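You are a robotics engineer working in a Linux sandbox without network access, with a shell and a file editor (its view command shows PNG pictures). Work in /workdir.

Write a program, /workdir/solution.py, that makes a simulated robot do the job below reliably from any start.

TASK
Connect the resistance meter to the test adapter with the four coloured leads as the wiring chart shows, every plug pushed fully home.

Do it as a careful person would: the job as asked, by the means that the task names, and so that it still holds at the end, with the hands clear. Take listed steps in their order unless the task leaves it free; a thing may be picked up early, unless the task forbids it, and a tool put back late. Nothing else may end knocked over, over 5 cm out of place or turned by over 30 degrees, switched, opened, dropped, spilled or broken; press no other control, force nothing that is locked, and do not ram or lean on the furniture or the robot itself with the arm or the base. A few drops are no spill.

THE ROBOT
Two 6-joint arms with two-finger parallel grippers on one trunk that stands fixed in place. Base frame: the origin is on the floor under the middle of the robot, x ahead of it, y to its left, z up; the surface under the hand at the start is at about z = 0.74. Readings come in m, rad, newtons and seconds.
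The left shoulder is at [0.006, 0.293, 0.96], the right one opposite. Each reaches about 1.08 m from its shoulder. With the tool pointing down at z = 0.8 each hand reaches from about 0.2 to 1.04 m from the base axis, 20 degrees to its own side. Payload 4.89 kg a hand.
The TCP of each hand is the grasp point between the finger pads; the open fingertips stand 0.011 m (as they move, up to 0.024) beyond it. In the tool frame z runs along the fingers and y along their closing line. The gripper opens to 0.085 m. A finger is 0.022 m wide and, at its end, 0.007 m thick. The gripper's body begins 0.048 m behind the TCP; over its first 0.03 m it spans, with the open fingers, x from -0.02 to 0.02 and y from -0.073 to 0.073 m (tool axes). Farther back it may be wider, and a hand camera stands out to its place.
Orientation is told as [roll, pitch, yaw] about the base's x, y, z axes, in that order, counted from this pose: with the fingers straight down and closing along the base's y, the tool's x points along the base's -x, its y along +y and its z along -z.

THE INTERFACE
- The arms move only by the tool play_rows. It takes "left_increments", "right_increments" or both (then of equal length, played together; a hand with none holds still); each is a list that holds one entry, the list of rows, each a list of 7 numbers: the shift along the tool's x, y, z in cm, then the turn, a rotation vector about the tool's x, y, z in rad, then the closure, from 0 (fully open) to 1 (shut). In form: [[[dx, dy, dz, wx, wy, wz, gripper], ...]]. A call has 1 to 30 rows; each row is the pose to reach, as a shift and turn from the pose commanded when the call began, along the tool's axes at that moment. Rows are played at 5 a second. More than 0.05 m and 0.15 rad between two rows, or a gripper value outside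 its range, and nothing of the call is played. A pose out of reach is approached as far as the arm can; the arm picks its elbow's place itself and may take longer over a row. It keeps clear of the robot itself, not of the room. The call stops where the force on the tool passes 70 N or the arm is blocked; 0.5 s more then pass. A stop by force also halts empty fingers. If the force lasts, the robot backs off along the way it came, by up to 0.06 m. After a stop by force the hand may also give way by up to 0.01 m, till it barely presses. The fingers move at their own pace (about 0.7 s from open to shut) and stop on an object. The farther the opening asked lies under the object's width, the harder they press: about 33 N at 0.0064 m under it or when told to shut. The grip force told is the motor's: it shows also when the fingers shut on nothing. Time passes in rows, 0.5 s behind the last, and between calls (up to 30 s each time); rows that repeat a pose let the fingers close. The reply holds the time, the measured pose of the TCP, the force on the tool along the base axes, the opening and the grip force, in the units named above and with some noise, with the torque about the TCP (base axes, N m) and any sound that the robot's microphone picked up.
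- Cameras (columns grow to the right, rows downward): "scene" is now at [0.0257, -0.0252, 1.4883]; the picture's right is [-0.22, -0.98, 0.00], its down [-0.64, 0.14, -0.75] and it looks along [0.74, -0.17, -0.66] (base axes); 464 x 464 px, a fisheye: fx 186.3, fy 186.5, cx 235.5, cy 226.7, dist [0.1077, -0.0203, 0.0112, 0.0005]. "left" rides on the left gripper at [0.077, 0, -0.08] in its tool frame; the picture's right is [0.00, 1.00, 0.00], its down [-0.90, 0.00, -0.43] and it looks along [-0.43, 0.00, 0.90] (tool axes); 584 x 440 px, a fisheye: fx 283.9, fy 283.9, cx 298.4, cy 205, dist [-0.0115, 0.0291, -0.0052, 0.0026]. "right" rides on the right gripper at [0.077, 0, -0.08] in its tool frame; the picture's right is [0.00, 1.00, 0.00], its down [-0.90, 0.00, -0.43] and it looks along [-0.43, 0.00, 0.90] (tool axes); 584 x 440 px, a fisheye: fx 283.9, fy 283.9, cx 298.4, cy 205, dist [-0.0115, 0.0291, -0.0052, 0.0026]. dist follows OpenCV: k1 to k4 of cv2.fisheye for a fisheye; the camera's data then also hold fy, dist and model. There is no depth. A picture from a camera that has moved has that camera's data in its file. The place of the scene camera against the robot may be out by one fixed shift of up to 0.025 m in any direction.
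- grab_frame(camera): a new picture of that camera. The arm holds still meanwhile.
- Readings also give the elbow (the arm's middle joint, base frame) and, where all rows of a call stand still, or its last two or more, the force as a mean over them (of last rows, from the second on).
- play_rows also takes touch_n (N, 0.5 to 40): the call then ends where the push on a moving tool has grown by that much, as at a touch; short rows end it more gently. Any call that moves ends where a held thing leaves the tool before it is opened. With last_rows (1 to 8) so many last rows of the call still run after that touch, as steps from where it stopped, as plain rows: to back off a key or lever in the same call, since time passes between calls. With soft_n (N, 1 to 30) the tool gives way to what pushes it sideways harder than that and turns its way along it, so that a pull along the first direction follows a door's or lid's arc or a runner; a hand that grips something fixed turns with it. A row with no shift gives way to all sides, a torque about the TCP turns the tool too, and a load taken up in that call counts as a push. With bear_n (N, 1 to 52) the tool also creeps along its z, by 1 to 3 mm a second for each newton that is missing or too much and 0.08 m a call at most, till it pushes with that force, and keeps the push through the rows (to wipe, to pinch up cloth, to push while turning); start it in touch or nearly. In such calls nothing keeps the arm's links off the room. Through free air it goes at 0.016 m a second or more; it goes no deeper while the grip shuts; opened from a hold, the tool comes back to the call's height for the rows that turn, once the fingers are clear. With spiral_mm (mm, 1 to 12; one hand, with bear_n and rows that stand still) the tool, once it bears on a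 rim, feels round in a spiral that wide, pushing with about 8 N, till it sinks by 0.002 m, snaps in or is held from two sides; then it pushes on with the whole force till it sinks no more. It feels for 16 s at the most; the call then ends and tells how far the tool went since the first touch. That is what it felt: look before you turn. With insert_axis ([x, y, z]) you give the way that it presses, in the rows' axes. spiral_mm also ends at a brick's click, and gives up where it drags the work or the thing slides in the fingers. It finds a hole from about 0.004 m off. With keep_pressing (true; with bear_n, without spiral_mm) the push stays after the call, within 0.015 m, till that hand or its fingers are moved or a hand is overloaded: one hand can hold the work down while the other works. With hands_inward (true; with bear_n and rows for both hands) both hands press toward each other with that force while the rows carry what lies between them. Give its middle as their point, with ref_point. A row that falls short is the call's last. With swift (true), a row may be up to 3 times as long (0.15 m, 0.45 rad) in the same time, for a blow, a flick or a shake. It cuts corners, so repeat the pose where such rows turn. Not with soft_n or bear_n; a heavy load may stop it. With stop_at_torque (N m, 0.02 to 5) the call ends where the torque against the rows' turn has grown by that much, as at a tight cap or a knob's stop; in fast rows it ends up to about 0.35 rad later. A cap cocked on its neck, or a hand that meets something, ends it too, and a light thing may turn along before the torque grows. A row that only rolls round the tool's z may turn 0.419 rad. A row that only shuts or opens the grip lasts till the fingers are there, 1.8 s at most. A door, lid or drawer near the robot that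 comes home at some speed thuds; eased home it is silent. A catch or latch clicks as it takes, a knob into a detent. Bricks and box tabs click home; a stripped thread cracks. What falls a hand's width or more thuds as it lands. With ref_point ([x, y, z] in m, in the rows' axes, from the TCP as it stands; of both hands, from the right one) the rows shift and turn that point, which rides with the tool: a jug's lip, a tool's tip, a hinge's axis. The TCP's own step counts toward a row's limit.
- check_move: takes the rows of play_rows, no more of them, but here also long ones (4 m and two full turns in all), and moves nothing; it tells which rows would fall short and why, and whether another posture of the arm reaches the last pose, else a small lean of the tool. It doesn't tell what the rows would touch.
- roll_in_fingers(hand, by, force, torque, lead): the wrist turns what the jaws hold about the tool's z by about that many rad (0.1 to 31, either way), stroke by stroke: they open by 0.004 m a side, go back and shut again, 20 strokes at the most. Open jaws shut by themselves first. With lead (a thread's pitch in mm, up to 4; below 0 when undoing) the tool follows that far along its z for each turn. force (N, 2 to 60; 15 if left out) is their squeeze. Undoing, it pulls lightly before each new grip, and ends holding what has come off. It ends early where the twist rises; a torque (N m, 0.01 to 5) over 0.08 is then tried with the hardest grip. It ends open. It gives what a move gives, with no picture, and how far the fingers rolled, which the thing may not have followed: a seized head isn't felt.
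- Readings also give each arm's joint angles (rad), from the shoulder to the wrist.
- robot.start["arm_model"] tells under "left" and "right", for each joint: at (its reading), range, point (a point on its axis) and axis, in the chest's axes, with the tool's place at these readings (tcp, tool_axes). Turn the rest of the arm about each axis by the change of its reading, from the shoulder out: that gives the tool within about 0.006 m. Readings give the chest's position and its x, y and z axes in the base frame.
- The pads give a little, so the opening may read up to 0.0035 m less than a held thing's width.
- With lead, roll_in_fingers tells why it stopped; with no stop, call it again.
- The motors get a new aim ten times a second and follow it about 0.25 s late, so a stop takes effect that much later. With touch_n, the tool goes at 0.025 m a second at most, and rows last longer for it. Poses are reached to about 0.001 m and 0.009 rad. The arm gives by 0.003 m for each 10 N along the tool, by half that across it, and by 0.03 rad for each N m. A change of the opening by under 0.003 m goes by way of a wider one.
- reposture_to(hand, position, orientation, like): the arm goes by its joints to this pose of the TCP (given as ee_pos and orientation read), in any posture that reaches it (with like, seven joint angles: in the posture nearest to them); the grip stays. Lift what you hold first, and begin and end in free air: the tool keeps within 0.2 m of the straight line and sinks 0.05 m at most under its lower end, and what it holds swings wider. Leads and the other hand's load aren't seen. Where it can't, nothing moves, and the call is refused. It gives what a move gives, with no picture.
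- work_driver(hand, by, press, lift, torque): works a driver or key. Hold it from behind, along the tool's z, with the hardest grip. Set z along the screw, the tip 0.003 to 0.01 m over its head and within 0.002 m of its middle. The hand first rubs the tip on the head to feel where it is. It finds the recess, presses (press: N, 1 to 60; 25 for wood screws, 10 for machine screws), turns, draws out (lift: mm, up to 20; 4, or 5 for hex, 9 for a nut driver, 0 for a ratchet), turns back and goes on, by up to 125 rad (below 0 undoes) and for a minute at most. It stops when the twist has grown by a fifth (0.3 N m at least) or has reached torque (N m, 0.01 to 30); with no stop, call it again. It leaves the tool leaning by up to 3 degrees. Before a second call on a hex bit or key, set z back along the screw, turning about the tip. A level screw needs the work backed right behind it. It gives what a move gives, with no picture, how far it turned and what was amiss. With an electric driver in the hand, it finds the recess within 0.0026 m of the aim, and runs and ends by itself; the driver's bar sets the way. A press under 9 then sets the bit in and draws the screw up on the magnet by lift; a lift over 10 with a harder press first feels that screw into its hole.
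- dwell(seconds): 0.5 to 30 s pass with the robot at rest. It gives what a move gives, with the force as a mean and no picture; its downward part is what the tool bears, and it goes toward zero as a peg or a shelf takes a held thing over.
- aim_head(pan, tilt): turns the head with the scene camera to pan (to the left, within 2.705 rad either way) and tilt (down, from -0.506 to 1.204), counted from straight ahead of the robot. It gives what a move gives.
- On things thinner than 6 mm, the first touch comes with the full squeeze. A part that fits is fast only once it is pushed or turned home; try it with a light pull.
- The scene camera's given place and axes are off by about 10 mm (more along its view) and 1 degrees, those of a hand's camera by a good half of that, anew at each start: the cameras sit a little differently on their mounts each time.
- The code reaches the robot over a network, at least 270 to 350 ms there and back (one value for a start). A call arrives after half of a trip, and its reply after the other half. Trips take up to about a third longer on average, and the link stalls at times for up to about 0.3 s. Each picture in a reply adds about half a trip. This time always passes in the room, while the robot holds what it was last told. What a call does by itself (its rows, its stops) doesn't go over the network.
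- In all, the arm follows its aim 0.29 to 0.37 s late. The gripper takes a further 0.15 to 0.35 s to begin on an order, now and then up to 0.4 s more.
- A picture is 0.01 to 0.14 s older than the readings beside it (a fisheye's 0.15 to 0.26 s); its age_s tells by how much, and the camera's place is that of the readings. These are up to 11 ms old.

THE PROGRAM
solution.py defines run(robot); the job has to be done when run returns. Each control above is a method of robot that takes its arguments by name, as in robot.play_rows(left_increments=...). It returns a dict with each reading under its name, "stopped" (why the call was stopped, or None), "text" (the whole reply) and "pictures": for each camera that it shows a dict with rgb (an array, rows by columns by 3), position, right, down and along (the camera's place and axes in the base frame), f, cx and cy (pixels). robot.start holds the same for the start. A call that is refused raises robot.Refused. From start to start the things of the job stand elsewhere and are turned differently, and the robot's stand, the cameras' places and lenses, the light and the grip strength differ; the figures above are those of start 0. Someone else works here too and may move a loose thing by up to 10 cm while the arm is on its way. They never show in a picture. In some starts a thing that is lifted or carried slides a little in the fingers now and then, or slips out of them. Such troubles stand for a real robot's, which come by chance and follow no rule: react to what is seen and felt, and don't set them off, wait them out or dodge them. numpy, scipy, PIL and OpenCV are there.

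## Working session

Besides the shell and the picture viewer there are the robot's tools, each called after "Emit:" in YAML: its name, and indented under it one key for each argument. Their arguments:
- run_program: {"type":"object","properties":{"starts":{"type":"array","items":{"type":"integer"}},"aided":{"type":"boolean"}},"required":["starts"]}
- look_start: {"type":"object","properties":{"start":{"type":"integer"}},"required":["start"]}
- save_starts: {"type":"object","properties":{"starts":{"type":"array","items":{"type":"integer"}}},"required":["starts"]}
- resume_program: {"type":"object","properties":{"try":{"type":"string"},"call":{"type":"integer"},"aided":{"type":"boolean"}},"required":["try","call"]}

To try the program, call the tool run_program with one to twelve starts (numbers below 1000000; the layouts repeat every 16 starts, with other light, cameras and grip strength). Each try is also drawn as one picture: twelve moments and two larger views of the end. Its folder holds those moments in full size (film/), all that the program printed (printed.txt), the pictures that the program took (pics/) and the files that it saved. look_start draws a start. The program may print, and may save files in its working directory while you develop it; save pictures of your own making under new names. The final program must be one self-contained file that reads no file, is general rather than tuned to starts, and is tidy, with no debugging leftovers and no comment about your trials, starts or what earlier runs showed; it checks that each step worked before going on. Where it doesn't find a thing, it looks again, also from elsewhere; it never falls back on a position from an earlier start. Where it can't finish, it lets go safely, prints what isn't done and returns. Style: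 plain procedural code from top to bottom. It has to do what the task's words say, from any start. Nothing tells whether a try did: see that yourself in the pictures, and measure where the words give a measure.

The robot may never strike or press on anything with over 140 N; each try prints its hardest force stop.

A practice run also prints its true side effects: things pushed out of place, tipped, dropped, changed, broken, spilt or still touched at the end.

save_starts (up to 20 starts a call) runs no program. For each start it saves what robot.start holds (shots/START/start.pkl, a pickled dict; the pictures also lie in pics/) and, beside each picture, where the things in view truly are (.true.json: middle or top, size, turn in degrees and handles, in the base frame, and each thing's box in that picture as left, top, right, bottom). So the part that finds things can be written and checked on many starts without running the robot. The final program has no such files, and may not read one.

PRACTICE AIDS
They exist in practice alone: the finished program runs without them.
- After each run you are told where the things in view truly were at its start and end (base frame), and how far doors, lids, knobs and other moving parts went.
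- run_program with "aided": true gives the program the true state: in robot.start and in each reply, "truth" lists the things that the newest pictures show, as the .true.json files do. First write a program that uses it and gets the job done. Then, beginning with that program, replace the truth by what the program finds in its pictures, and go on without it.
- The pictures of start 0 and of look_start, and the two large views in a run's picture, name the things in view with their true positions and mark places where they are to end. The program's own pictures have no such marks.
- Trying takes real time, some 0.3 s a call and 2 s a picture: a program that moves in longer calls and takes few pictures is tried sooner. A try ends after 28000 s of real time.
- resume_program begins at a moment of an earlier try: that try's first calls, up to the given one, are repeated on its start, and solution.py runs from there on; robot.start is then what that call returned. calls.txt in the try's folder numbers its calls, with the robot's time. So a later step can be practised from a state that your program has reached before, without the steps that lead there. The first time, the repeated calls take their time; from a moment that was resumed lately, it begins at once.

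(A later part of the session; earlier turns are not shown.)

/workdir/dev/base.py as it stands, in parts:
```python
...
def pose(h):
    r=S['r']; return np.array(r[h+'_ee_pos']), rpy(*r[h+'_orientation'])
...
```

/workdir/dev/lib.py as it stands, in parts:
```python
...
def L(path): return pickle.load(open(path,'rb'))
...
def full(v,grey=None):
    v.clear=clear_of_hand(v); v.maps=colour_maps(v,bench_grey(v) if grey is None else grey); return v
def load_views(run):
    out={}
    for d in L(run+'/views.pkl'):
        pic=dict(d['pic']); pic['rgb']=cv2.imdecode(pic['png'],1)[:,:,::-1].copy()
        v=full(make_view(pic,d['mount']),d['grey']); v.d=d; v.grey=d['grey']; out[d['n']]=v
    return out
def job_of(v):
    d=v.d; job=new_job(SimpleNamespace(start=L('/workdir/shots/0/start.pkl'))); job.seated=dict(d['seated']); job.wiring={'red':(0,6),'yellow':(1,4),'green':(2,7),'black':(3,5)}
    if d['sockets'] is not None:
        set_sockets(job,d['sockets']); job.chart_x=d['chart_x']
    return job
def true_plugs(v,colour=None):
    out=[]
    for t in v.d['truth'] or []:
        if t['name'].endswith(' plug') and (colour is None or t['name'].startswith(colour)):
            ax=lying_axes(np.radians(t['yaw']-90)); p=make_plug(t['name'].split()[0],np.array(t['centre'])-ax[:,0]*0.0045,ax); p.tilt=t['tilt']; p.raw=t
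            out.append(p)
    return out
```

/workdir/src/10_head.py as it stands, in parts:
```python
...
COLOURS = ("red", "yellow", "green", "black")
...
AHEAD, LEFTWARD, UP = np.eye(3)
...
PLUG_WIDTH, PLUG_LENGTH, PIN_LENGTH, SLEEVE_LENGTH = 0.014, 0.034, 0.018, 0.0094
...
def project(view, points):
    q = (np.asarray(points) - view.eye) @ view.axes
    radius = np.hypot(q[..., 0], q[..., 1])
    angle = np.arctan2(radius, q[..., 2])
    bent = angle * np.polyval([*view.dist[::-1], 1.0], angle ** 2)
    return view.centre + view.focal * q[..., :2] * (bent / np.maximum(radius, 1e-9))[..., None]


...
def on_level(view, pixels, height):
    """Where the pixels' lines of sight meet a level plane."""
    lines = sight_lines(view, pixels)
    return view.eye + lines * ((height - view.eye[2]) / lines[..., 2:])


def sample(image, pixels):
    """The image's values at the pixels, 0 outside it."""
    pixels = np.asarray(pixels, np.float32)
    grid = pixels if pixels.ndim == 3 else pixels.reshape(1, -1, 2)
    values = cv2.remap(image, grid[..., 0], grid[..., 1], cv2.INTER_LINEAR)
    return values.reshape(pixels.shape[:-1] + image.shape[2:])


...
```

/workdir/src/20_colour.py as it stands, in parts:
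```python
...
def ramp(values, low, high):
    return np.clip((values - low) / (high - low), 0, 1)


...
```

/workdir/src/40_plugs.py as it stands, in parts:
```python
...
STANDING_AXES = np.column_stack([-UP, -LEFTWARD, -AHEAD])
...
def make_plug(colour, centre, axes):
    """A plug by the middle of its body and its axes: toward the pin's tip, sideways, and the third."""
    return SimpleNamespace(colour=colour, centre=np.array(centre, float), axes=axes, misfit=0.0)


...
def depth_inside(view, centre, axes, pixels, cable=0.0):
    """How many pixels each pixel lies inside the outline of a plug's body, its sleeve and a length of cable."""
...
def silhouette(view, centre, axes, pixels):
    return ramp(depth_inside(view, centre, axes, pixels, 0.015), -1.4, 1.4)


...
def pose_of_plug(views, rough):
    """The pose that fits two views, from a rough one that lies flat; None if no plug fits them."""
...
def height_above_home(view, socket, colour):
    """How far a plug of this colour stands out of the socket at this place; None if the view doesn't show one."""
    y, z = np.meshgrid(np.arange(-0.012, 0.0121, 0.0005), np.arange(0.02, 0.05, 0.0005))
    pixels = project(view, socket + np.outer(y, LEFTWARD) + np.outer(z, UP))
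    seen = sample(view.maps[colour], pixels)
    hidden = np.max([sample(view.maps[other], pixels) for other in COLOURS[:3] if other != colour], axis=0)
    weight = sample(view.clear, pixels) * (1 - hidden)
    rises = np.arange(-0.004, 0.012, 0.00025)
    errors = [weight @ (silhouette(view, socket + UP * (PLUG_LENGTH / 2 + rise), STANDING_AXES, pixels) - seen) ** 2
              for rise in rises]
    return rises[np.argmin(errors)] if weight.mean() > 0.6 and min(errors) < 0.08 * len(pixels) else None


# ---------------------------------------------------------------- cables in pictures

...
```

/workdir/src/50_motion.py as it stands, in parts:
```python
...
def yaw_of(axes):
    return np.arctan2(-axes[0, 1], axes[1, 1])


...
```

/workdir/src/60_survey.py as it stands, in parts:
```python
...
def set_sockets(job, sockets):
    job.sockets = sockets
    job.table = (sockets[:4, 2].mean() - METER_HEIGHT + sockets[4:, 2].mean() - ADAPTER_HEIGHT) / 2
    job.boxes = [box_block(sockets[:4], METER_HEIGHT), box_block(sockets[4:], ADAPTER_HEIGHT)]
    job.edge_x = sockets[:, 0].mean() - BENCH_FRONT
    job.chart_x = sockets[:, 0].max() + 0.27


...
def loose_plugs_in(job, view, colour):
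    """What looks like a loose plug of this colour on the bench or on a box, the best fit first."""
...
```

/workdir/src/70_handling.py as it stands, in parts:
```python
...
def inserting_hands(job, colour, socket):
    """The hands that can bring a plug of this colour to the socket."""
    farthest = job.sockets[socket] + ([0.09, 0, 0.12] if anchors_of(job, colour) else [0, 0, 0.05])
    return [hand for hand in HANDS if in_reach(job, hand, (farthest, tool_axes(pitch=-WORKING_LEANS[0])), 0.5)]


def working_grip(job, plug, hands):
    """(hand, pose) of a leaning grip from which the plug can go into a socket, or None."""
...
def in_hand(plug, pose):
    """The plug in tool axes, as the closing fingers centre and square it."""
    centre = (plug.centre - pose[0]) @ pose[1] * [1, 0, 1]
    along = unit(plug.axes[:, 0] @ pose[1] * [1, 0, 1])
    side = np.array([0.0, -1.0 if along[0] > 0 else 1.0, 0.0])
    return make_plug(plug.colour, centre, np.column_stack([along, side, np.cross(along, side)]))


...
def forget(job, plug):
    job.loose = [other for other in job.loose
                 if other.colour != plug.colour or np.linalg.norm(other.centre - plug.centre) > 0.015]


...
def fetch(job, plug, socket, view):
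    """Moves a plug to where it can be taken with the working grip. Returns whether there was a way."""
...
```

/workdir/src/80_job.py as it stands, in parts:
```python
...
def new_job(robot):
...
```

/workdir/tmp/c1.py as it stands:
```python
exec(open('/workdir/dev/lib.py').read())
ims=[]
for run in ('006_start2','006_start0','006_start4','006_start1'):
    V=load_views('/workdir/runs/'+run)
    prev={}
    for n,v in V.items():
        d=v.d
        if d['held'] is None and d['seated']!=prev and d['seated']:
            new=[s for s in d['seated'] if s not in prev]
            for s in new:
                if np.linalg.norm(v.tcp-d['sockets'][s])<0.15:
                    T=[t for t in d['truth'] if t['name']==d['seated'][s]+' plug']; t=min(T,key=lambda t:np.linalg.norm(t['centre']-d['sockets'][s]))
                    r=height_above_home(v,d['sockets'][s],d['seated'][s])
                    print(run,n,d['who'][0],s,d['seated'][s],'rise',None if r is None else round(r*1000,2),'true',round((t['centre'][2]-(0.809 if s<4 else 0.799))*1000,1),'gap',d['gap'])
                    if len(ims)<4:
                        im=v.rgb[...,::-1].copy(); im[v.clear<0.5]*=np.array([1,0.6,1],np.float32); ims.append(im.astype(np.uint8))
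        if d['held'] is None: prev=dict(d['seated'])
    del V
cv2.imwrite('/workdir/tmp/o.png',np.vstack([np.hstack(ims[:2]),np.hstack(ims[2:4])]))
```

View /workdir/tmp/o.png

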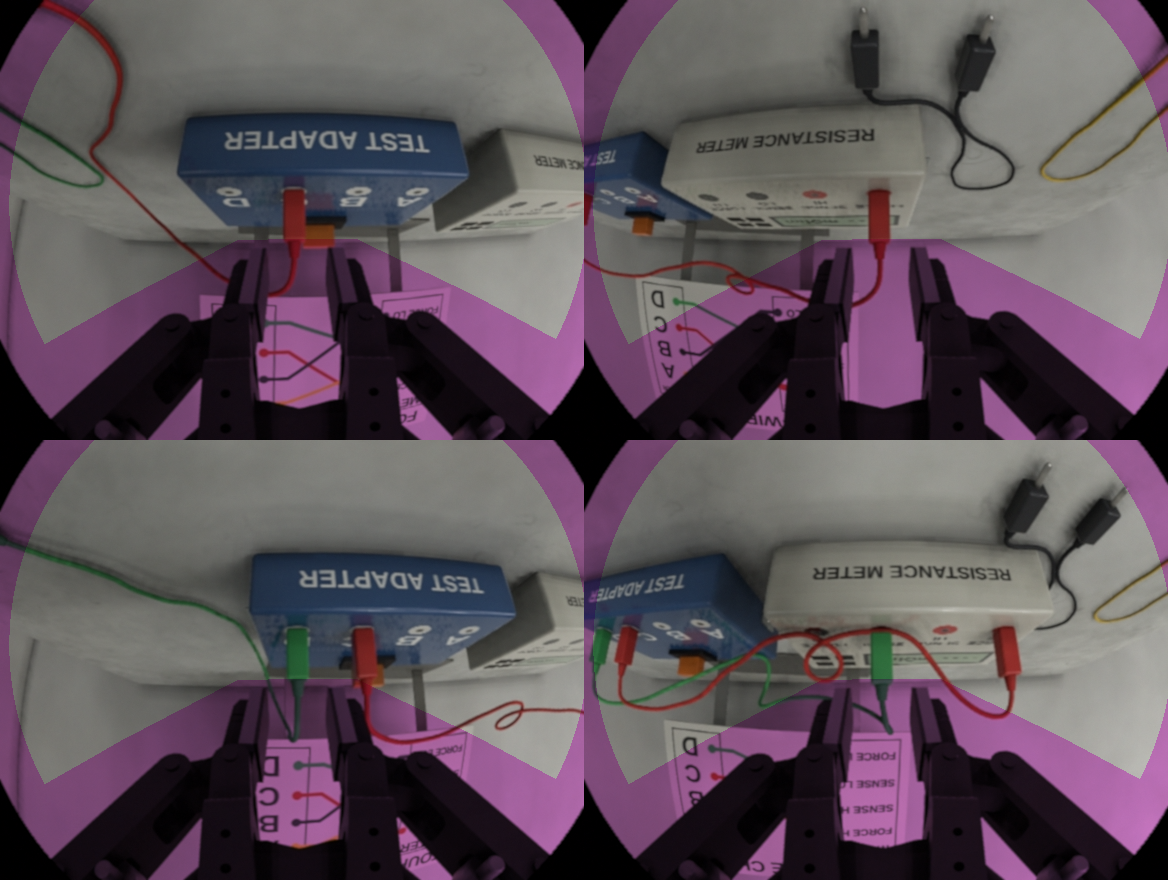

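```bash
cd /workdir && grep -n "def withdraw" -A12 tmp/src_v1/70_handling.py; cat > tmp/c2.py <<'EOF'
exec(open('/workdir/dev/lib.py').read())
ims=[]
for run,ns in (('006_start2',(19,25,31,37)),('006_start4',(27,35,41,49,57))):
    V=load_views('/workdir/runs/'+run)
    for n in ns:
        v=V[n]; d=v.d; s=list(d['seated'])[-1]; colour=d['seated'][s]; socket=d['sockets'][s]
        y, z = np.meshgrid(np.arange(-0.012, 0.0121, 0.0005), np.arange(0.0, 0.05, 0.0005))
        pixels = project(v, socket + np.outer(y, LEFTWARD) + np.outer(z, UP))
        seen = sample(v.maps[colour], pixels).reshape(y.shape); cl=sample(v.clear,pixels).reshape(y.shape)
        sil=silhouette(v, socket + UP * (PLUG_LENGTH / 2), STANDING_AXES, pixels).reshape(y.shape)
        rgb=sample(v.rgb,pixels).reshape(y.shape+(3,))[...,::-1]
        im=np.hstack([rgb,np.dstack([sil*255,seen*255,(1-cl)*128])])[::-1]
        ims.append(cv2.resize(im.astype(np.uint8),None,fx=3,fy=3,interpolation=cv2.INTER_NEAREST))
        print(n,(v.eye-socket)*1000)
ims.append(ims[0]*0)
cv2.imwrite('/workdir/tmp/o.png',np.vstack([np.hstack(ims[:5]),np.hstack(ims[5:10])]))
EOF
python3 tmp/c2.py
```

```text
19 [-178.45186323    0.29534995   63.22234253]
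25 [-180.09311571    2.47328729   63.58850148]
31 [-1.78145039e+02 -1.26041049e-01  6.72605622e+01]
37 [-178.22415793   -2.06940292   66.91068469]
27 [-185.19265589   -1.34782636   58.18918767]
35 [-183.06298539    3.03375067   64.22787403]
41 [-185.74744796   -1.95202834   55.41977829]
49 [-186.24498525   -0.70005604   57.06997101]
57 [-183.36979991   -2.15055191   63.95270454]
```

View /workdir/tmp/o.png

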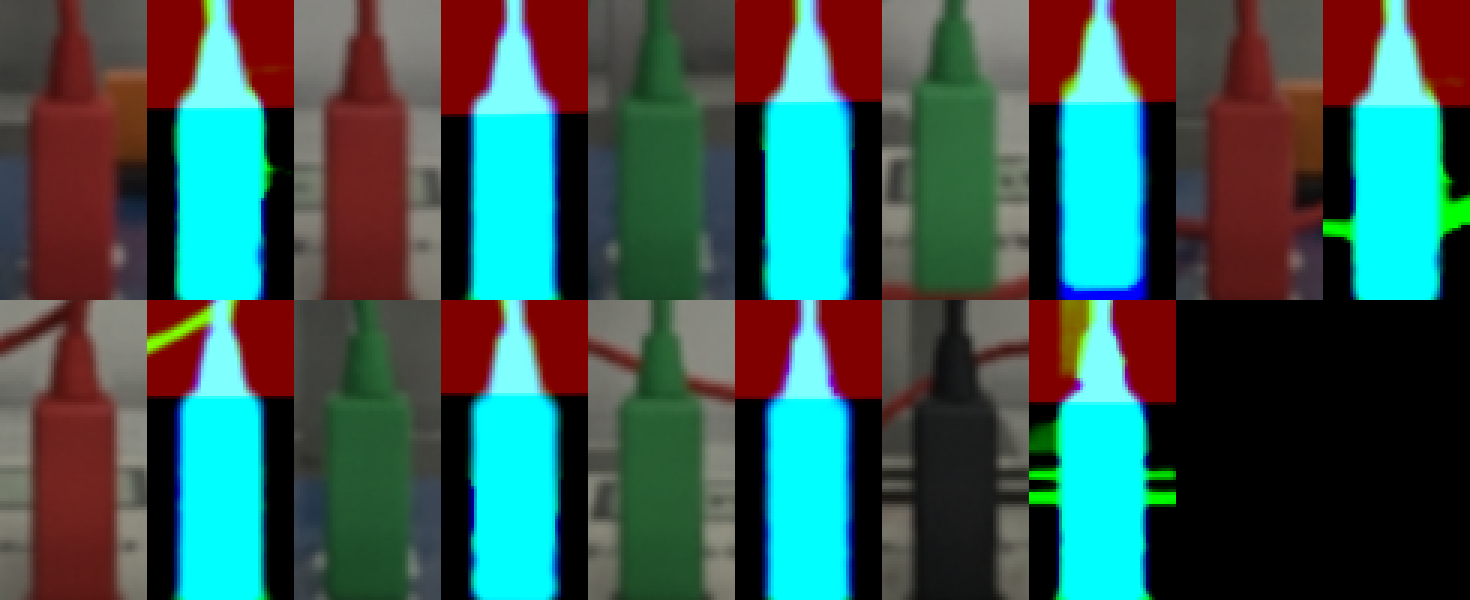

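```bash
cd /workdir && python3 - <<'EOF'
s=open('src/40_plugs.py').read()
s=s.replace('''    hidden = np.max([sample(view.maps[other], pixels) for other in COLOURS[:3] if other != colour], axis=0)
    weight = sample(view.clear, pixels) * (1 - hidden)
''','''    weight = 1 - np.max([sample(view.maps[other], pixels) for other in COLOURS[:3] if other != colour], axis=0)
''')
open('src/40_plugs.py','w').write(s)
EOF
python3 tmp/c1.py | cut -c1-70
cat > tmp/c3.py <<'EOF'
exec(open('/workdir/dev/lib.py').read())
np.set_printoptions(precision=1,suppress=True,linewidth=200)
for run in ('006_start2','006_start0','006_start4','006_start1'):
    V=load_views('/workdir/runs/'+run)
    for n,v in V.items():
        if v.d['who'][0]=='measure_plug' and V[n-1].d['who'][0]!='measure_plug':
            w=V[n-1]; job=job_of(w); job.edge_x=0.59
            T=true_plugs(v)
            c=on_level(v,v.centre-[0,65],0.747); t=min(T,key=lambda p:np.linalg.norm((p.centre-c)[:2]))
            t0=time.process_time()
            R=[p for p in loose_plugs_in(job,w,t.colour) if np.linalg.norm(p.centre-t.centre)<0.03]
            t1=time.process_time()
            if not R: print(run,n,t.colour,'not spotted',t.centre*1000,t.tilt); continue
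            p=pose_of_plug([w,v],R[0])
            if p is None: print(run,n,t.colour,'no pose',R[0].misfit,t.centre*1000,t.tilt); continue
            e=(np.array(t.raw['centre'])-p.centre-p.axes[:,0]*0.0045)*1000
            print(run,n,t.colour,'m %.2f %.2f'%(R[0].misfit,p.misfit),'err',e,'tilt',t.tilt,round(np.degrees(np.arccos(-p.axes[2,0]))),'yaw err %.0f'%np.degrees(np.arcsin(np.cross(t.axes[:,0],p.axes[:,0])[2])),'dot %.1f'%(t.axes[:,0]@p.axes[:,0]),'cpu %.1f %.1f'%(t1-t0,time.process_time()-t1))
    del V
EOF
python3 tmp/c3.py
```

```text
006_start2 19 plug_in 6 red rise 0.25 true 0.0 gap 0.0267
006_start2 25 plug_in 0 red rise -1.25 true 0.0 gap 0.0255
006_start2 31 plug_in 7 green rise -0.5 true 0.0 gap 0.0267
006_start2 37 plug_in 2 green rise 1.0 true 2.0 gap 0.0269
006_start0 21 plug_in 6 red rise 0.25 true 0.0 gap 0.0261
006_start0 27 plug_in 0 red rise -0.5 true 0.0 gap 0.0259
006_start0 35 plug_in 7 green rise -0.5 true 0.0 gap 0.026
006_start0 48 plug_in 2 green rise -1.25 true 0.0 gap 0.026
006_start4 27 plug_in 6 red rise 0.25 true 0.0 gap 0.026
006_start4 35 plug_in 0 red rise -0.75 true 0.0 gap 0.0259
006_start4 41 plug_in 7 green rise -0.25 true 0.0 gap 0.0261
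006_start4 49 plug_in 2 green rise -1.5 true 0.0 gap 0.026
006_start4 57 plug_in 3 black rise -0.25 true 0.0 gap 0.026
006_start1 21 plug_in 6 red rise 0.5 true 0.0 gap 0.0269
006_start1 27 plug_in 0 red rise 0.75 true 0.0 gap 0.0271
006_start1 37 plug_in 7 green rise -0.75 true 0.0 gap 0.0268
006_start1 43 plug_in 2 green rise -0.75 true 0.0 gap 0.0266
006_start2 15 red m 0.01 0.01 err [ 0.7  1.  -2.2] tilt 90 92 yaw err 0 dot 1.0 cpu 0.2 0.2
006_start2 21 red m 0.01 0.01 err [1.  1.7 0.1] tilt 90 90 yaw err 0 dot 1.0 cpu 0.2 0.2
006_start2 27 green m 0.02 0.02 err [1.  0.5 0.1] tilt 90 90 yaw err -1 dot 1.0 cpu 0.3 0.2
006_start2 33 green m 0.01 0.03 err [-0.   1.3  0.1] tilt 90 90 yaw err -8 dot -1.0 cpu 0.2 0.2
006_start2 39 green not spotted [ 809.5 -461.   799. ] 0
006_start2 42 green not spotted [ 805.2 -182.5  811. ] 1
006_start2 45 green not spotted [ 805.2 -182.5  811. ] 1
006_start2 47 green not spotted [ 805.2 -182.5  811. ] 1
006_start2 50 green not spotted [ 809.5 -461.   799. ] 0
006_start2 53 black m 0.11 0.10 err [0.9 0.8 0.1] tilt 90 90 yaw err 1 dot 1.0 cpu 0.2 0.3
006_start2 55 black m 0.11 0.15 err [2.4 1.8 0.1] tilt 90 90 yaw err -0 dot 1.0 cpu 0.2 0.2
006_start2 57 black no pose 0.32652508239459155 [648.3 -79.8 747. ] 90
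006_start2 59 black no pose 0.32514982386128755 [648.3 -79.8 747. ] 90
006_start2 61 green not spotted [ 805.2 -182.5  811. ] 1
006_start2 64 green not spotted [ 809.5 -461.   799. ] 0
006_start2 67 green not spotted [ 805.2 -182.5  811. ] 1
006_start2 69 black m 0.20 0.27 err [ 23.4 -16.    0.1] tilt 90 90 yaw err -25 dot 0.9 cpu 0.7 4.0
006_start2 71 black m 0.38 0.09 err [ 24.2 -16.2   1.1] tilt 90 87 yaw err -24 dot 0.9 cpu 0.5 4.1
006_start2 74 green not spotted [ 809.5 -461.   799. ] 0
006_start2 80 black no pose 0.439623501179213 [648.3 -79.8 747. ] 90
006_start2 84 black no pose 0.39543568834947795 [624.5 -64.6 747. ] 90
006_start2 87 green not spotted [ 805.2 -182.5  811. ] 1
006_start2 89 green not spotted [ 805.2 -182.5  811. ] 1
006_start2 91 green not spotted [ 805.2 -182.5  811. ] 1
006_start2 94 green not spotted [ 809.5 -461.   799. ] 0
006_start2 97 green not spotted [ 805.2 -182.5  811. ] 1
006_start2 99 black no pose 0.20479414029639442 [648.3 -79.8 747. ] 90
006_start2 101 black no pose 0.41018463157118257 [624.5 -64.6 747. ] 90
006_start2 104 green not spotted [ 809.5 -461.   799. ] 0
006_start2 110 black no pose 0.41732959048768375 [648.3 -79.8 747. ] 90
006_start2 113 black no pose 0.29996335400342145 [648.3 -79.8 747. ] 90
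006_start2 115 black no pose 0.3901628029227897 [624.5 -64.6 747. ] 90
006_start2 118 green not spotted [ 805.2 -182.5  811. ] 1
006_start2 120 green not spotted [ 805.2 -182.5  811. ] 1
006_start2 122 green not spotted [ 805.2 -182.5  811. ] 1
006_start2 125 green not spotted [ 809.5 -461.   799. ] 0
006_start2 128 green not spotted [ 805.2 -182.5  811. ] 1
006_start2 130 green not spotted [ 805.2 -182.5  811. ] 1
006_start2 132 green not spotted [ 805.2 -182.5  811. ] 1
006_start2 135 green not spotted [ 805.2 -182.5  811. ] 1
006_start2 138 green not spotted [ 809.5 -461.   799. ] 0
006_start2 141 green not spotted [ 805.2 -182.5  811. ] 1
006_start2 143 green not spotted [ 805.2 -182.5  811. ] 1
006_start2 145 green not spotted [ 805.2 -182.5  811. ] 1
006_start2 148 green not spotted [ 805.2 -182.5  811. ] 1
006_start2 151 green not spotted [ 809.5 -461.   799. ] 0
006_start2 153 green not spotted [ 805.2 -182.5  811. ] 1
006_start2 155 black m 0.21 0.28 err [ 23.4 -15.7   0.1] tilt 90 90 yaw err -25 dot 0.9 cpu 0.6 5.2
006_start2 157 black no pose 0.4271045805258481 [624.5 -64.6 747. ] 90
006_start2 160 green not spotted [ 809.5 -461.   799. ] 0
006_start2 166 black no pose 0.4002532929424246 [648.3 -79.8 747. ] 90
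006_start2 169 black no pose 0.2805178576566374 [648.3 -79.8 747. ] 90
006_start2 171 black no pose 0.3855871334187432 [648.3 -79.8 747. ] 90
006_start0 17 red m 0.01 0.01 err [ 0.2  0.  -0.2] tilt 90 90 yaw err -1 dot 1.0 cpu 0.2 0.2
006_start0 23 red m 0.01 0.02 err [-0.1  1.1 -0.2] tilt 90 90 yaw err 0 dot 1.0 cpu 0.3 0.2
006_start0 29 green m 0.01 0.01 err [ 0.6 -0.  -0.2] tilt 90 90 yaw err 0 dot 1.0 cpu 0.3 0.2
006_start0 31 green m 0.01 0.01 err [ 0.2 -0.2 -0.2] tilt 90 90 yaw err -1 dot 1.0 cpu 0.3 0.3
006_start0 37 green m 0.01 0.01 err [ 0.1  1.3 -0.2] tilt 90 90 yaw err -31 dot 0.9 cpu 0.2 0.2
006_start0 39 green m 0.01 0.01 err [ 0.4  0.5 -0.2] tilt 90 90 yaw err 1 dot 1.0 cpu 0.2 0.2
006_start0 44 green m 0.01 0.02 err [ 1.3 -0.1  1.8] tilt 97 90 yaw err -87 dot -0.1 cpu 0.2 0.2
006_start0 50 green not spotted [ 805.1 -141.5  809. ] 0
006_start0 53 green not spotted [ 805.1 -141.5  809. ] 0
006_start0 55 green not spotted [ 809.5 -411.1  799. ] 0
006_start0 57 green not spotted [ 805.1 -141.5  809. ] 0
006_start0 60 black m 0.06 0.17 err [-0.8  1.  -0.2] tilt 90 90 yaw err 2 dot 1.0 cpu 0.2 0.2
006_start0 65 black m 0.12 0.10 err [-0.5  0.2 -0.2] tilt 90 90 yaw err 0 dot 1.0 cpu 0.2 0.2
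006_start0 67 black m 0.03 0.05 err [-1.  -0.1 -0.2] tilt 90 90 yaw err -0 dot 1.0 cpu 0.2 0.2
006_start0 69 black m 0.04 0.05 err [-0.1  0.4 -0.2] tilt 90 90 yaw err -1 dot 1.0 cpu 0.3 0.3
006_start0 74 black m 0.06 0.22 err [-1.2 -0.5 -0.2] tilt 90 90 yaw err 2 dot 1.0 cpu 0.3 0.3
006_start0 79 black m 0.03 0.10 err [0.4 0.5 1.8] tilt 90 90 yaw err 2 dot 1.0 cpu 0.2 0.2
006_start0 84 black m 0.06 0.09 err [-0.1  0.6 -0.2] tilt 90 90 yaw err 1 dot 1.0 cpu 0.2 0.2
006_start4 21 red m 0.01 0.01 err [ 1.3  0.4 -0. ] tilt 90 90 yaw err -0 dot 1.0 cpu 0.2 0.2
006_start4 23 red m 0.01 0.01 err [ 1.4 -0.3 -0. ] tilt 90 90 yaw err -0 dot 1.0 cpu 0.3 0.2
006_start4 29 red m 0.01 0.01 err [-0.   0.4 -0.5] tilt 86 85 yaw err -85 dot 0.0 cpu 0.2 0.3
006_start4 31 red m 0.01 0.01 err [ 0.2  0.4 -1.7] tilt 90 91 yaw err 7 dot 1.0 cpu 0.2 0.3
006_start4 37 green m 0.01 0.02 err [ 0.6 -0.1 -0. ] tilt 90 90 yaw err -0 dot 1.0 cpu 0.3 0.4
006_start4 43 green m 0.01 0.02 err [ 0.1  0.4 -0. ] tilt 90 90 yaw err 1 dot 1.0 cpu 0.3 0.3
006_start4 45 green m 0.01 0.02 err [ 1.1 -0.3 -0. ] tilt 90 90 yaw err -0 dot 1.0 cpu 0.3 0.3
006_start4 51 black m 0.03 0.05 err [ 0.5 -0.2 -0. ] tilt 90 90 yaw err -0 dot 1.0 cpu 0.3 0.3
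006_start4 53 black m 0.03 0.04 err [ 1.3 -0.2 -0. ] tilt 90 90 yaw err -0 dot 1.0 cpu 0.3 0.3
006_start4 59 black m 0.03 0.04 err [ 0.4 -0.3 -0. ] tilt 90 90 yaw err -0 dot -1.0 cpu 0.3 0.3
006_start4 64 black m 0.04 0.11 err [-0.   0.1  1. ] tilt 85 90 yaw err 1 dot 1.0 cpu 0.2 0.4
006_start4 66 black m 0.03 0.03 err [ 0.9 -0.3 -0. ] tilt 88 90 yaw err -1 dot 1.0 cpu 0.3 0.2
006_start4 68 black m 0.03 0.03 err [ 0.5  0.  -0. ] tilt 89 90 yaw err -0 dot 1.0 cpu 0.3 0.2
006_start4 70 black m 0.03 0.09 err [-0.1 -0.2 -0. ] tilt 89 90 yaw err -1 dot 1.0 cpu 0.3 0.5
006_start4 72 black m 0.03 0.04 err [ 1.  -0.6 -0. ] tilt 89 90 yaw err -0 dot 1.0 cpu 0.3 0.3
006_start4 74 black m 0.03 0.04 err [ 0.3 -0.4 -0. ] tilt 89 90 yaw err -0 dot 1.0 cpu 0.3 0.2
006_start4 76 black m 0.03 0.04 err [ 0.7 -0.6 -0. ] tilt 89 90 yaw err -1 dot 1.0 cpu 0.2 0.2
006_start1 17 red m 0.01 0.01 err [ 0.4 -1.4 -2.4] tilt 90 91 yaw err -1 dot 1.0 cpu 0.2 0.2
006_start1 23 red m 0.01 0.02 err [ 0.9  0.3 -0. ] tilt 90 90 yaw err 37 dot 0.8 cpu 0.2 0.2
006_start1 29 green m 0.01 0.05 err [-0.5  0.4 -0. ] tilt 90 90 yaw err 1 dot 1.0 cpu 0.2 0.3
006_start1 31 green m 0.01 0.01 err [-1.4  0.1  2.2] tilt 90 89 yaw err 1 dot 1.0 cpu 0.3 0.2
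006_start1 33 green m 0.01 0.02 err [ 0.7 -0.2 -1.3] tilt 89 88 yaw err -0 dot 1.0 cpu 0.3 0.3
006_start1 39 green m 0.01 0.02 err [-1.3  0.8 -2.9] tilt 90 92 yaw err -0 dot 1.0 cpu 0.2 0.2
006_start1 45 black m 0.06 0.17 err [-0.1  0.4 -0. ] tilt 90 90 yaw err -0 dot 1.0 cpu 0.3 0.3
006_start1 50 green not spotted [ 809.5 -361.   799. ] 1
006_start1 52 green not spotted [809.5 -87.1 809. ] 1
006_start1 54 green not spotted [809.5 -87.1 809. ] 1
006_start1 56 green not spotted [ 809.5 -361.   799. ] 1
006_start1 59 green not spotted [809.5 -87.1 809. ] 1
006_start1 63 green not spotted [ 809.5 -361.   799. ] 1
006_start1 65 green not spotted [ 809.5 -361.   799. ] 1
006_start1 76 green not spotted [809.5 -87.1 809. ] 1
006_start1 78 green not spotted [809.5 -87.1 809. ] 1
006_start1 80 green not spotted [ 809.5 -361.   799. ] 1
006_start1 83 green not spotted [809.5 -87.1 809. ] 1
006_start1 87 green not spotted [ 809.5 -361.   799. ] 1
006_start1 89 green not spotted [ 809.5 -361.   799. ] 1
006_start1 99 green not spotted [809.5 -87.1 809. ] 1
006_start1 101 green not spotted [809.5 -87.1 809. ] 1
006_start1 104 green not spotted [809.5 -87.1 809. ] 1
006_start1 106 green not spotted [ 809.5 -361.   799. ] 1
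006_start1 109 green not spotted [809.5 -87.1 809. ] 1
006_start1 113 green not spotted [ 809.5 -361.   799. ] 1
006_start1 117 green not spotted [809.5 -87.1 809. ] 1
006_start1 119 green not spotted [809.5 -87.1 809. ] 1
006_start1 121 green not spotted [ 809.5 -361.   799. ] 1
006_start1 126 green not spotted [809.5 -87.1 809. ] 1
006_start1 128 green not spotted [809.5 -87.1 809. ] 1
006_start1 130 green not spotted [ 809.5 -361.   799. ] 1
006_start1 133 green not spotted [809.5 -87.1 809. ] 1
006_start1 137 green not spotted [ 809.5 -361.   799. ] 1
006_start1 139 green not spotted [ 809.5 -361.   799. ] 1
```

```bash
cd /workdir && cat > tmp/c4.py <<'EOF'
exec(open('/workdir/dev/lib.py').read())
np.set_printoptions(precision=2,suppress=True,linewidth=200)
def hh(view, socket, colour, z0=0.02):
    y, z = np.meshgrid(np.arange(-0.012, 0.0121, 0.0005), np.arange(z0, 0.05, 0.0005))
    pixels = project(view, socket + np.outer(y, LEFTWARD) + np.outer(z, UP))
    seen = sample(view.maps[colour], pixels)
    weight = 1 - np.max([sample(view.maps[other], pixels) for other in COLOURS[:3] if other != colour], axis=0)
    def misfit(x):
        d=depth_inside(view, socket + [0,x[1]*0.001,PLUG_LENGTH / 2 + x[0]*0.001], STANDING_AXES, pixels, 0.004)
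        return weight*(ramp(d+x[2],-1.4,1.4)-seen)
    fits=[least_squares(lambda x:misfit(x-10),np.array([r,0,0.])+10,diff_step=0.005,loss='soft_l1',f_scale=0.2) for r in (0,4)]
    f=min(fits,key=lambda f:f.cost); return f.x-10,f.cost/len(pixels)*100
for run,ns in (('006_start2',(19,25,31,37)),('006_start0',(21,27,35,48)),('006_start4',(27,35,41,49,57)),('006_start1',(21,27,37,43))):
    V=load_views('/workdir/runs/'+run)
    for n in ns:
        v=V[n]; d=v.d; s=list(d['seated'])[-1]; colour=d['seated'][s]; socket=d['sockets'][s]
        print(run,n,s,colour,'sock z %.1f'%(socket[2]*1000),hh(v,socket,colour),hh(v,socket,colour,-0.003))
EOF
python3 tmp/c4.py
```

```text
006_start2 19 6 red sock z 785.4 (array([ 0.22, -0.07,  0.22]), np.float64(0.24059137106499506)) (array([ 0.18, -0.09,  0.1 ]), np.float64(0.2636119608082795))
006_start2 25 0 red sock z 795.5 (array([ 0.36, -0.12, -0.75]), np.float64(0.10481483146866874)) (array([-1.32, -0.14, -0.31]), np.float64(0.22501448891300235))
006_start2 31 7 green sock z 785.4 (array([ 0.13, -0.23, -0.2 ]), np.float64(0.16910000658063645)) (array([ 0.07, -0.23, -0.25]), np.float64(0.16692969637040342))
006_start2 37 2 green sock z 795.5 (array([ 2.53, -0.29, -0.9 ]), np.float64(0.06070853654000062)) (array([ 2.69, -0.25, -0.91]), np.float64(0.06898855320605345))
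006_start0 21 6 red sock z 785.9 (array([ 0.45,  0.41, -0.04]), np.float64(0.17446379172323054)) (array([0.07, 0.41, 0.03]), np.float64(0.23543069953562654))
006_start0 27 0 red sock z 795.8 (array([ 0.25,  0.11, -0.22]), np.float64(0.12894199559646824)) (array([-1.05,  0.12,  0.06]), np.float64(0.2378503121400867))
006_start0 35 7 green sock z 785.9 (array([ 0.44,  0.26, -0.39]), np.float64(0.3120538188934333)) (array([-0.12,  0.27, -0.21]), np.float64(0.2581223076813084))
006_start0 48 2 green sock z 795.8 (array([ 0.27,  0.09, -0.75]), np.float64(0.17330899868567826)) (array([-0.65,  0.12, -0.59]), np.float64(0.18010708026271843))
006_start4 27 6 red sock z 785.6 (array([0.22, 0.09, 0.22]), np.float64(0.18643775176652314)) (array([0.12, 0.1 , 0.29]), np.float64(0.6492016754283466))
006_start4 35 0 red sock z 795.6 (array([ 0.71,  0.2 , -0.62]), np.float64(0.6844581039455988)) (array([-1.18,  0.24, -0.16]), np.float64(0.5831318751751899))
006_start4 41 7 green sock z 785.6 (array([ 0.33,  0.03, -0.15]), np.float64(0.1140388576255374)) (array([ 0.27,  0.03, -0.22]), np.float64(0.15106149043058092))
006_start4 49 2 green sock z 795.6 (array([ 0.02, -0.05, -0.82]), np.float64(0.13718609388980624)) (array([-0.71, -0.05, -0.67]), np.float64(0.13885013887872152))
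006_start4 57 3 black sock z 795.6 (array([-0.03, -0.66,  0.72]), np.float64(0.8325552579514758)) (array([-1.08, -0.32,  0.54]), np.float64(0.9877450552313366))
006_start1 21 6 red sock z 785.7 (array([ 0.66,  0.04, -0.05]), np.float64(0.18920873982251507)) (array([0.17, 0.06, 0.05]), np.float64(0.22288996991309062))
006_start1 27 0 red sock z 795.6 (array([ 0.66, -0.43,  0.12]), np.float64(0.13367050437577682)) (array([-0.79, -0.46,  0.32]), np.float64(0.3129191593787752))
006_start1 37 7 green sock z 785.7 (array([ 0.3 , -0.18, -0.47]), np.float64(0.216445194030645)) (array([-0.61, -0.11, -0.01]), np.float64(0.9448471671206863))
006_start1 43 2 green sock z 795.6 (array([ 0.2 , -0.62, -0.3 ]), np.float64(0.23142819062377196)) (array([-1.26, -0.45, -0.08]), np.float64(0.6749508832137452))
```

```bash
cd /workdir && python3 - <<'EOF'
s=open('src/40_plugs.py').read()
a=s.index("    rises = np.arange(-0.004"); b=s.index("# ---------------------------------------------------------------- cables in")
s=s[:a]+'''
    def misfit(x):
        rise, aside, bloom = x - 10
        centre = socket + [0, aside * 0.001, PLUG_LENGTH / 2 + rise * 0.001]
        return weight * (ramp(depth_inside(view, centre, STANDING_AXES, pixels, 0.004) + bloom, -1.4, 1.4) - seen)

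    fit = min((least_squares(misfit, [10 + rise, 10, 10], diff_step=0.005, bounds=([6, 7, 8.5], [24, 13, 11.5]),
                             loss="soft_l1", f_scale=0.2) for rise in (0, 4, 8)), key=lambda fit: fit.cost)
    return (fit.x[0] - 10) * 0.001 if weight.mean() > 0.6 and fit.cost < 0.02 * len(pixels) else None


'''+s[b:]
open('src/40_plugs.py','w').write(s)
EOF
python3 tmp/c1.py | cut -c1-66 | awk '{printf "%s/%s ", $7,$9}'; echo
cat > tmp/c5.py <<'EOF'
exec(open('/workdir/dev/lib.py').read())
np.set_printoptions(precision=0,suppress=True,linewidth=200)
d=json.load(open(glob.glob('/workdir/shots/0/pics/*scene*.true.json')[0])); 
T=d if isinstance(d,list) else d[list(d)[0]]
for t in T: print({k:t[k] for k in t if k!='box'})
EOF
python3 tmp/c5.py | cut -c1-250
```

```text
0.23/0.0 0.36/0.0 0.14/0.0 2.53/2.0 0.45/0.0 0.24/0.0 0.43/0.0 0.27/0.0 0.21/0.0 0.71/0.0 0.33/0.0 0.02/0.0 -0.0/0.0 0.66/0.0 0.66/0.0 0.3/0.0 0.2/0.0 Traceback (most recent call last):
  File "/workdir/tmp/c5.py", line 5, in <module>
    for t in T: print({k:t[k] for k in t if k!='box'})
             ^
TypeError: 'float' object is not iterable
```

```bash
cd /workdir && python3 - <<'EOF'
import json,glob
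d=json.load(open(glob.glob('/workdir/shots/0/pics/*scene*.true.json')[0])); print(list(d))
k=[k for k in d if isinstance(d[k],list) and isinstance(d[k][0],dict)][0]
for t in d[k]: print(str({k:t[k] for k in t if k!='box'})[:200])
EOF
```

```text
['time_s', 'things']
{'name': 'red lead', 'centre': [0.876, -0.497, 0.742], 'corners': [[0.96, -0.465, 0.742], [0.745, -0.49, 0.747], [0.774, -0.54, 0.747], [0.97, -0.528, 0.742]], 'top_z': 0.747}
{'name': 'red plug', 'centre': [0.72, -0.504, 0.747], 'size': [0.014, 0.014, 0.061], 'yaw': -60.0, 'tilt': 90, 'foot_top_z': [0.74, 0.754]}
{'name': 'red plug', 'centre': [0.749, -0.554, 0.747], 'size': [0.014, 0.014, 0.061], 'yaw': -60.0, 'tilt': 90, 'foot_top_z': [0.74, 0.754]}
{'name': 'yellow lead', 'centre': [0.97, 0.261, 0.743], 'corners': [[1.057, 0.302, 0.742], [0.847, 0.274, 0.747], [0.854, 0.217, 0.747], [1.059, 0.242, 0.742]], 'top_z': 0.747}
{'name': 'yellow plug', 'centre': [0.819, 0.271, 0.747], 'size': [0.014, 0.014, 0.061], 'yaw': -83.0, 'tilt': 90, 'foot_top_z': [0.74, 0.754]}
{'name': 'yellow plug', 'centre': [0.826, 0.213, 0.747], 'size': [0.014, 0.014, 0.061], 'yaw': -83.0, 'tilt': 90, 'foot_top_z': [0.74, 0.754]}
{'name': 'green lead', 'centre': [0.927, -0.669, 0.743], 'corners': [[0.814, -0.62, 0.747], [0.804, -0.677, 0.747], [1.017, -0.712, 0.742], [1.023, -0.661, 0.742]], 'top_z': 0.747}
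{'name': 'green plug', 'centre': [0.786, -0.615, 0.747], 'size': [0.014, 0.014, 0.061], 'yaw': -100.0, 'tilt': 90, 'foot_top_z': [0.74, 0.754]}
{'name': 'green plug', 'centre': [0.776, -0.672, 0.747], 'size': [0.014, 0.014, 0.061], 'yaw': -100.0, 'tilt': 90, 'foot_top_z': [0.74, 0.754]}
{'name': 'black lead', 'centre': [0.867, 0.025, 0.743], 'corners': [[0.943, 0.088, 0.742], [0.76, -0.044, 0.747], [0.763, -0.046, 0.747], [0.957, 0.045, 0.742]], 'top_z': 0.747}
{'name': 'black plug', 'centre': [0.771, 0.02, 0.747], 'size': [0.014, 0.014, 0.061], 'yaw': -127.0, 'tilt': 90, 'foot_top_z': [0.74, 0.754]}
{'name': 'black plug', 'centre': [0.737, -0.027, 0.747], 'size': [0.014, 0.014, 0.061], 'yaw': -127.0, 'tilt': 90, 'foot_top_z': [0.74, 0.754]}
```

```bash
cd /workdir && cat > tmp/c5.py <<'EOF'
exec(open('/workdir/dev/lib.py').read())
np.set_printoptions(precision=0,suppress=True,linewidth=200)
def layout(k):
    things={}
    for f in glob.glob(f'/workdir/shots/{k}/pics/*.true.json'):
        for t in json.load(open(f))['things']: things[(t['name'],tuple(t['centre']))]=t
    job=new_job(SimpleNamespace(start=L(f'/workdir/shots/{k}/start.pkl')))
    ys=np.array([-0.0985,-0.1425,-0.1865,-0.2305,-0.329,-0.373,-0.417,-0.461])+{0:0.05,1:0.1}.get(k,0.0)
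    set_sockets(job,np.column_stack([np.full(8,0.807),ys,[0.7956]*4+[0.7856]*4])); job.chart_x=1.12
    job.wiring={'red':(0,6),'yellow':(1,4),'green':(2,7),'black':(3,5)}
    job.loose=true_plugs(SimpleNamespace(d={'truth':list(things.values())}))
    return job
def clutter(view,spot): return 0
def pick(job,hand,plug,pose,gap): job.held[hand]=in_hand(plug,pose); job.info=f'{hand} yaw {np.degrees(yaw_of(pose[1])):.0f}'
def lay_down(job,hand,goal):
    h=job.held[hand]; job.laid=make_plug(h.colour,goal[0]+goal[1]@h.centre,goal[1]@h.axes)
G=pick.__globals__
g=fetch.__globals__; g.update(clutter=clutter,pick=pick,lay_down=lay_down)
ang=lambda p:round(np.degrees(np.arctan2(p.axes[1,0],p.axes[0,0]))%360)
for k in map(int,sys.argv[1:]):
    job=layout(k); print('layout',k,len(job.loose),[inserting_hands(job,'red',s) for s in (0,3,4)])
    for colour in ('black','yellow','green','red'):
        places=[p.centre for p in job.loose if p.colour==colour]
        if len(places)<2: continue
        socket=min(job.wiring[colour],key=lambda i:np.linalg.norm(job.sockets[i]-np.mean(places,axis=0)))
        side = np.sign(job.sockets[socket, 1] - job.sockets[list(job.wiring[colour]), 1].mean())
        plug=max((p for p in job.loose if p.colour==colour),key=lambda p:side*p.centre[1])
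        forget(job,plug); t0=time.process_time()
        grip=working_grip(job,plug,inserting_hands(job,colour,socket))
        if grip: print('  ',colour,socket,plug.centre[:2]*1000,ang(plug),'direct',grip[0])
        else:
            ok=fetch(job,plug,socket,None)
            print('  ',colour,socket,plug.centre[:2]*1000,ang(plug),'fetch',ok,*((job.info,job.laid.centre[:2]*1000,ang(job.laid)) if ok else ()),'cpu %.1f'%(time.process_time()-t0))
        job.loose=[p for p in job.loose if p.colour!=colour]
EOF
python3 tmp/c5.py $(seq 0 15)
```

```text
layout 0 8 [['right', 'left'], ['right', 'left'], ['right']]
   black 3 [775.  17.] 143 fetch True left yaw -37 [732.  37.] 126 cpu 0.6
   yellow 1 [823. 272.] 187 fetch True left yaw 7 [777. 292.] 179 cpu 0.5
   green 7 [ 780. -673.] 170 fetch True right yaw -10 [ 747. -653.] 166 cpu 0.3
   red 6 [ 753. -552.] 210 direct right
layout 1 8 [['right', 'left'], ['right', 'left'], ['right', 'left']]
   black 3 [686.  39.] 180 direct left
   yellow 1 [673. 245.] 191 direct left
   green 7 [ 754. -623.] 204 direct right
   red 6 [ 667. -507.] 151 direct right
layout 2 8 [['right', 'left'], ['right', 'left'], ['right']]
   black 3 [732. -46.] 179 fetch True right yaw -1 [687. -46.] 179 cpu 0.8
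   yellow 1 [661. 135.] 184 direct left
   green 7 [ 646. -695.] 180 direct right
   red 6 [ 691. -535.] 207 direct right
layout 3 8 [['right', 'left'], ['right', 'left'], ['right']]
   black 3 [824.  24.] 204 fetch True left yaw 24 [702.  44.] 189 cpu 0.8
   yellow 1 [702. 191.] 172 direct left
   green 7 [ 690. -753.] 154 direct right
   red 6 [ 696. -528.] 146 direct right
layout 4 8 [['right', 'left'], ['right', 'left'], ['right']]
   black 3 [764.  41.] 158 fetch True left yaw -22 [717. 121.] 144 cpu 0.6
   yellow 1 [797. 150.] 174 fetch True left yaw -6 [747. 170.] 170 cpu 0.4
   green 7 [ 715. -603.] 209 direct right
   red 6 [ 841. -623.] 178 fetch True right yaw -2 [ 762. -623.] 179 cpu 0.2
layout 5 8 [['right', 'left'], ['right', 'left'], ['right']]
   black 3 [772.  52.] 183 fetch True left yaw 3 [702.  72.] 177 cpu 0.6
   yellow 1 [826. 200.] 162 fetch True left yaw -18 [762. 220.] 162 cpu 0.4
   green 7 [ 725. -695.] 182 direct right
   red 6 [ 673. -507.] 181 direct right
layout 6 8 [['right', 'left'], ['right', 'left'], ['right']]
   black 3 [870.  54.] 147 fetch True left yaw -33 [732. 134.] 148 cpu 0.6
   yellow 1 [861. 216.] 154 fetch True left yaw -26 [762. 216.] 164 cpu 0.5
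   green 7 [ 783. -697.] 144 fetch True right yaw -36 [ 732. -697.] 153 cpu 0.4
   red 6 [ 716. -594.] 147 direct right
layout 7 8 [['right', 'left'], ['right', 'left'], ['right']]
   black 3 [703. -11.] 146 direct right
   yellow 1 [824. 193.] 204 fetch True left yaw 24 [762. 193.] 197 cpu 0.5
   green 7 [ 778. -728.] 167 fetch True right yaw -13 [ 732. -708.] 164 cpu 0.4
   red 6 [ 691. -481.] 184 direct right
layout 8 8 [['right', 'left'], ['right', 'left'], ['right']]
   black 3 [711. -74.] 187 direct right
   yellow 1 [742. 190.] 144 direct left
   green 7 [ 681. -746.] 169 direct right
   red 6 [ 736. -590.] 163 direct right
layout 9 8 [['right', 'left'], ['right', 'left'], ['right']]
   black 3 [822.  75.] 200 fetch True left yaw 20 [717.  75.] 192 cpu 0.7
   yellow 1 [835. 210.] 188 fetch True left yaw 8 [762. 230.] 180 cpu 0.4
   green 7 [ 763. -764.] 207 direct right
   red 6 [ 713. -552.] 183 direct right
layout 10 8 [['right', 'left'], ['right', 'left'], ['right']]
   black 3 [825.  58.] 154 fetch True left yaw -26 [717.  78.] 161 cpu 0.7
   yellow 1 [701. 180.] 162 direct left
   green 7 [ 691. -654.] 166 direct right
   red 6 [ 745. -509.] 217 fetch True right yaw 37 [ 732. -549.] 225 cpu 0.3
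layout 11 8 [['right', 'left'], ['right', 'left'], ['right']]
   black 3 [710.  -8.] 208 direct left
   yellow 1 [851. 214.] 202 fetch True left yaw 22 [762. 214.] 194 cpu 0.3
   green 7 [ 676. -723.] 187 direct right
   red 6 [ 721. -583.] 149 direct right
layout 12 8 [['right', 'left'], ['right', 'left'], ['right']]
   black 3 [736.  -3.] 216 direct left
   yellow 1 [761. 183.] 162 direct left
   green 7 [ 778. -755.] 190 fetch True right yaw 10 [ 717. -755.] 187 cpu 0.3
   red 6 [ 751. -504.] 204 fetch True right yaw 24 [ 717. -524.] 205 cpu 0.3
layout 13 8 [['right', 'left'], ['right', 'left'], ['right']]
   black 3 [777. -32.] 142 fetch True right yaw -38 [732.   8.] 141 cpu 0.5
   yellow 1 [837. 180.] 208 fetch True left yaw 28 [762. 180.] 199 cpu 0.3
   green 7 [ 669. -734.] 175 direct right
   red 6 [ 727. -575.] 175 direct right
layout 14 8 [['right', 'left'], ['right', 'left'], ['right']]
   black 3 [679. -92.] 203 direct right
   yellow 1 [759. 182.] 182 direct left
   green 7 [ 792. -707.] 176 fetch True right yaw -4 [ 732. -707.] 177 cpu 0.3
   red 6 [ 719. -584.] 149 direct right
layout 15 8 [['right', 'left'], ['right', 'left'], ['right']]
   black 3 [841.  44.] 217 fetch True left yaw 37 [807.   4.] 240 cpu 0.6
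   yellow 1 [672.  79.] 170 direct left
   green 7 [ 809. -629.] 202 fetch True right yaw 22 [ 762. -629.] 197 cpu 0.3
   red 6 [ 652. -614.] 171 direct right
```

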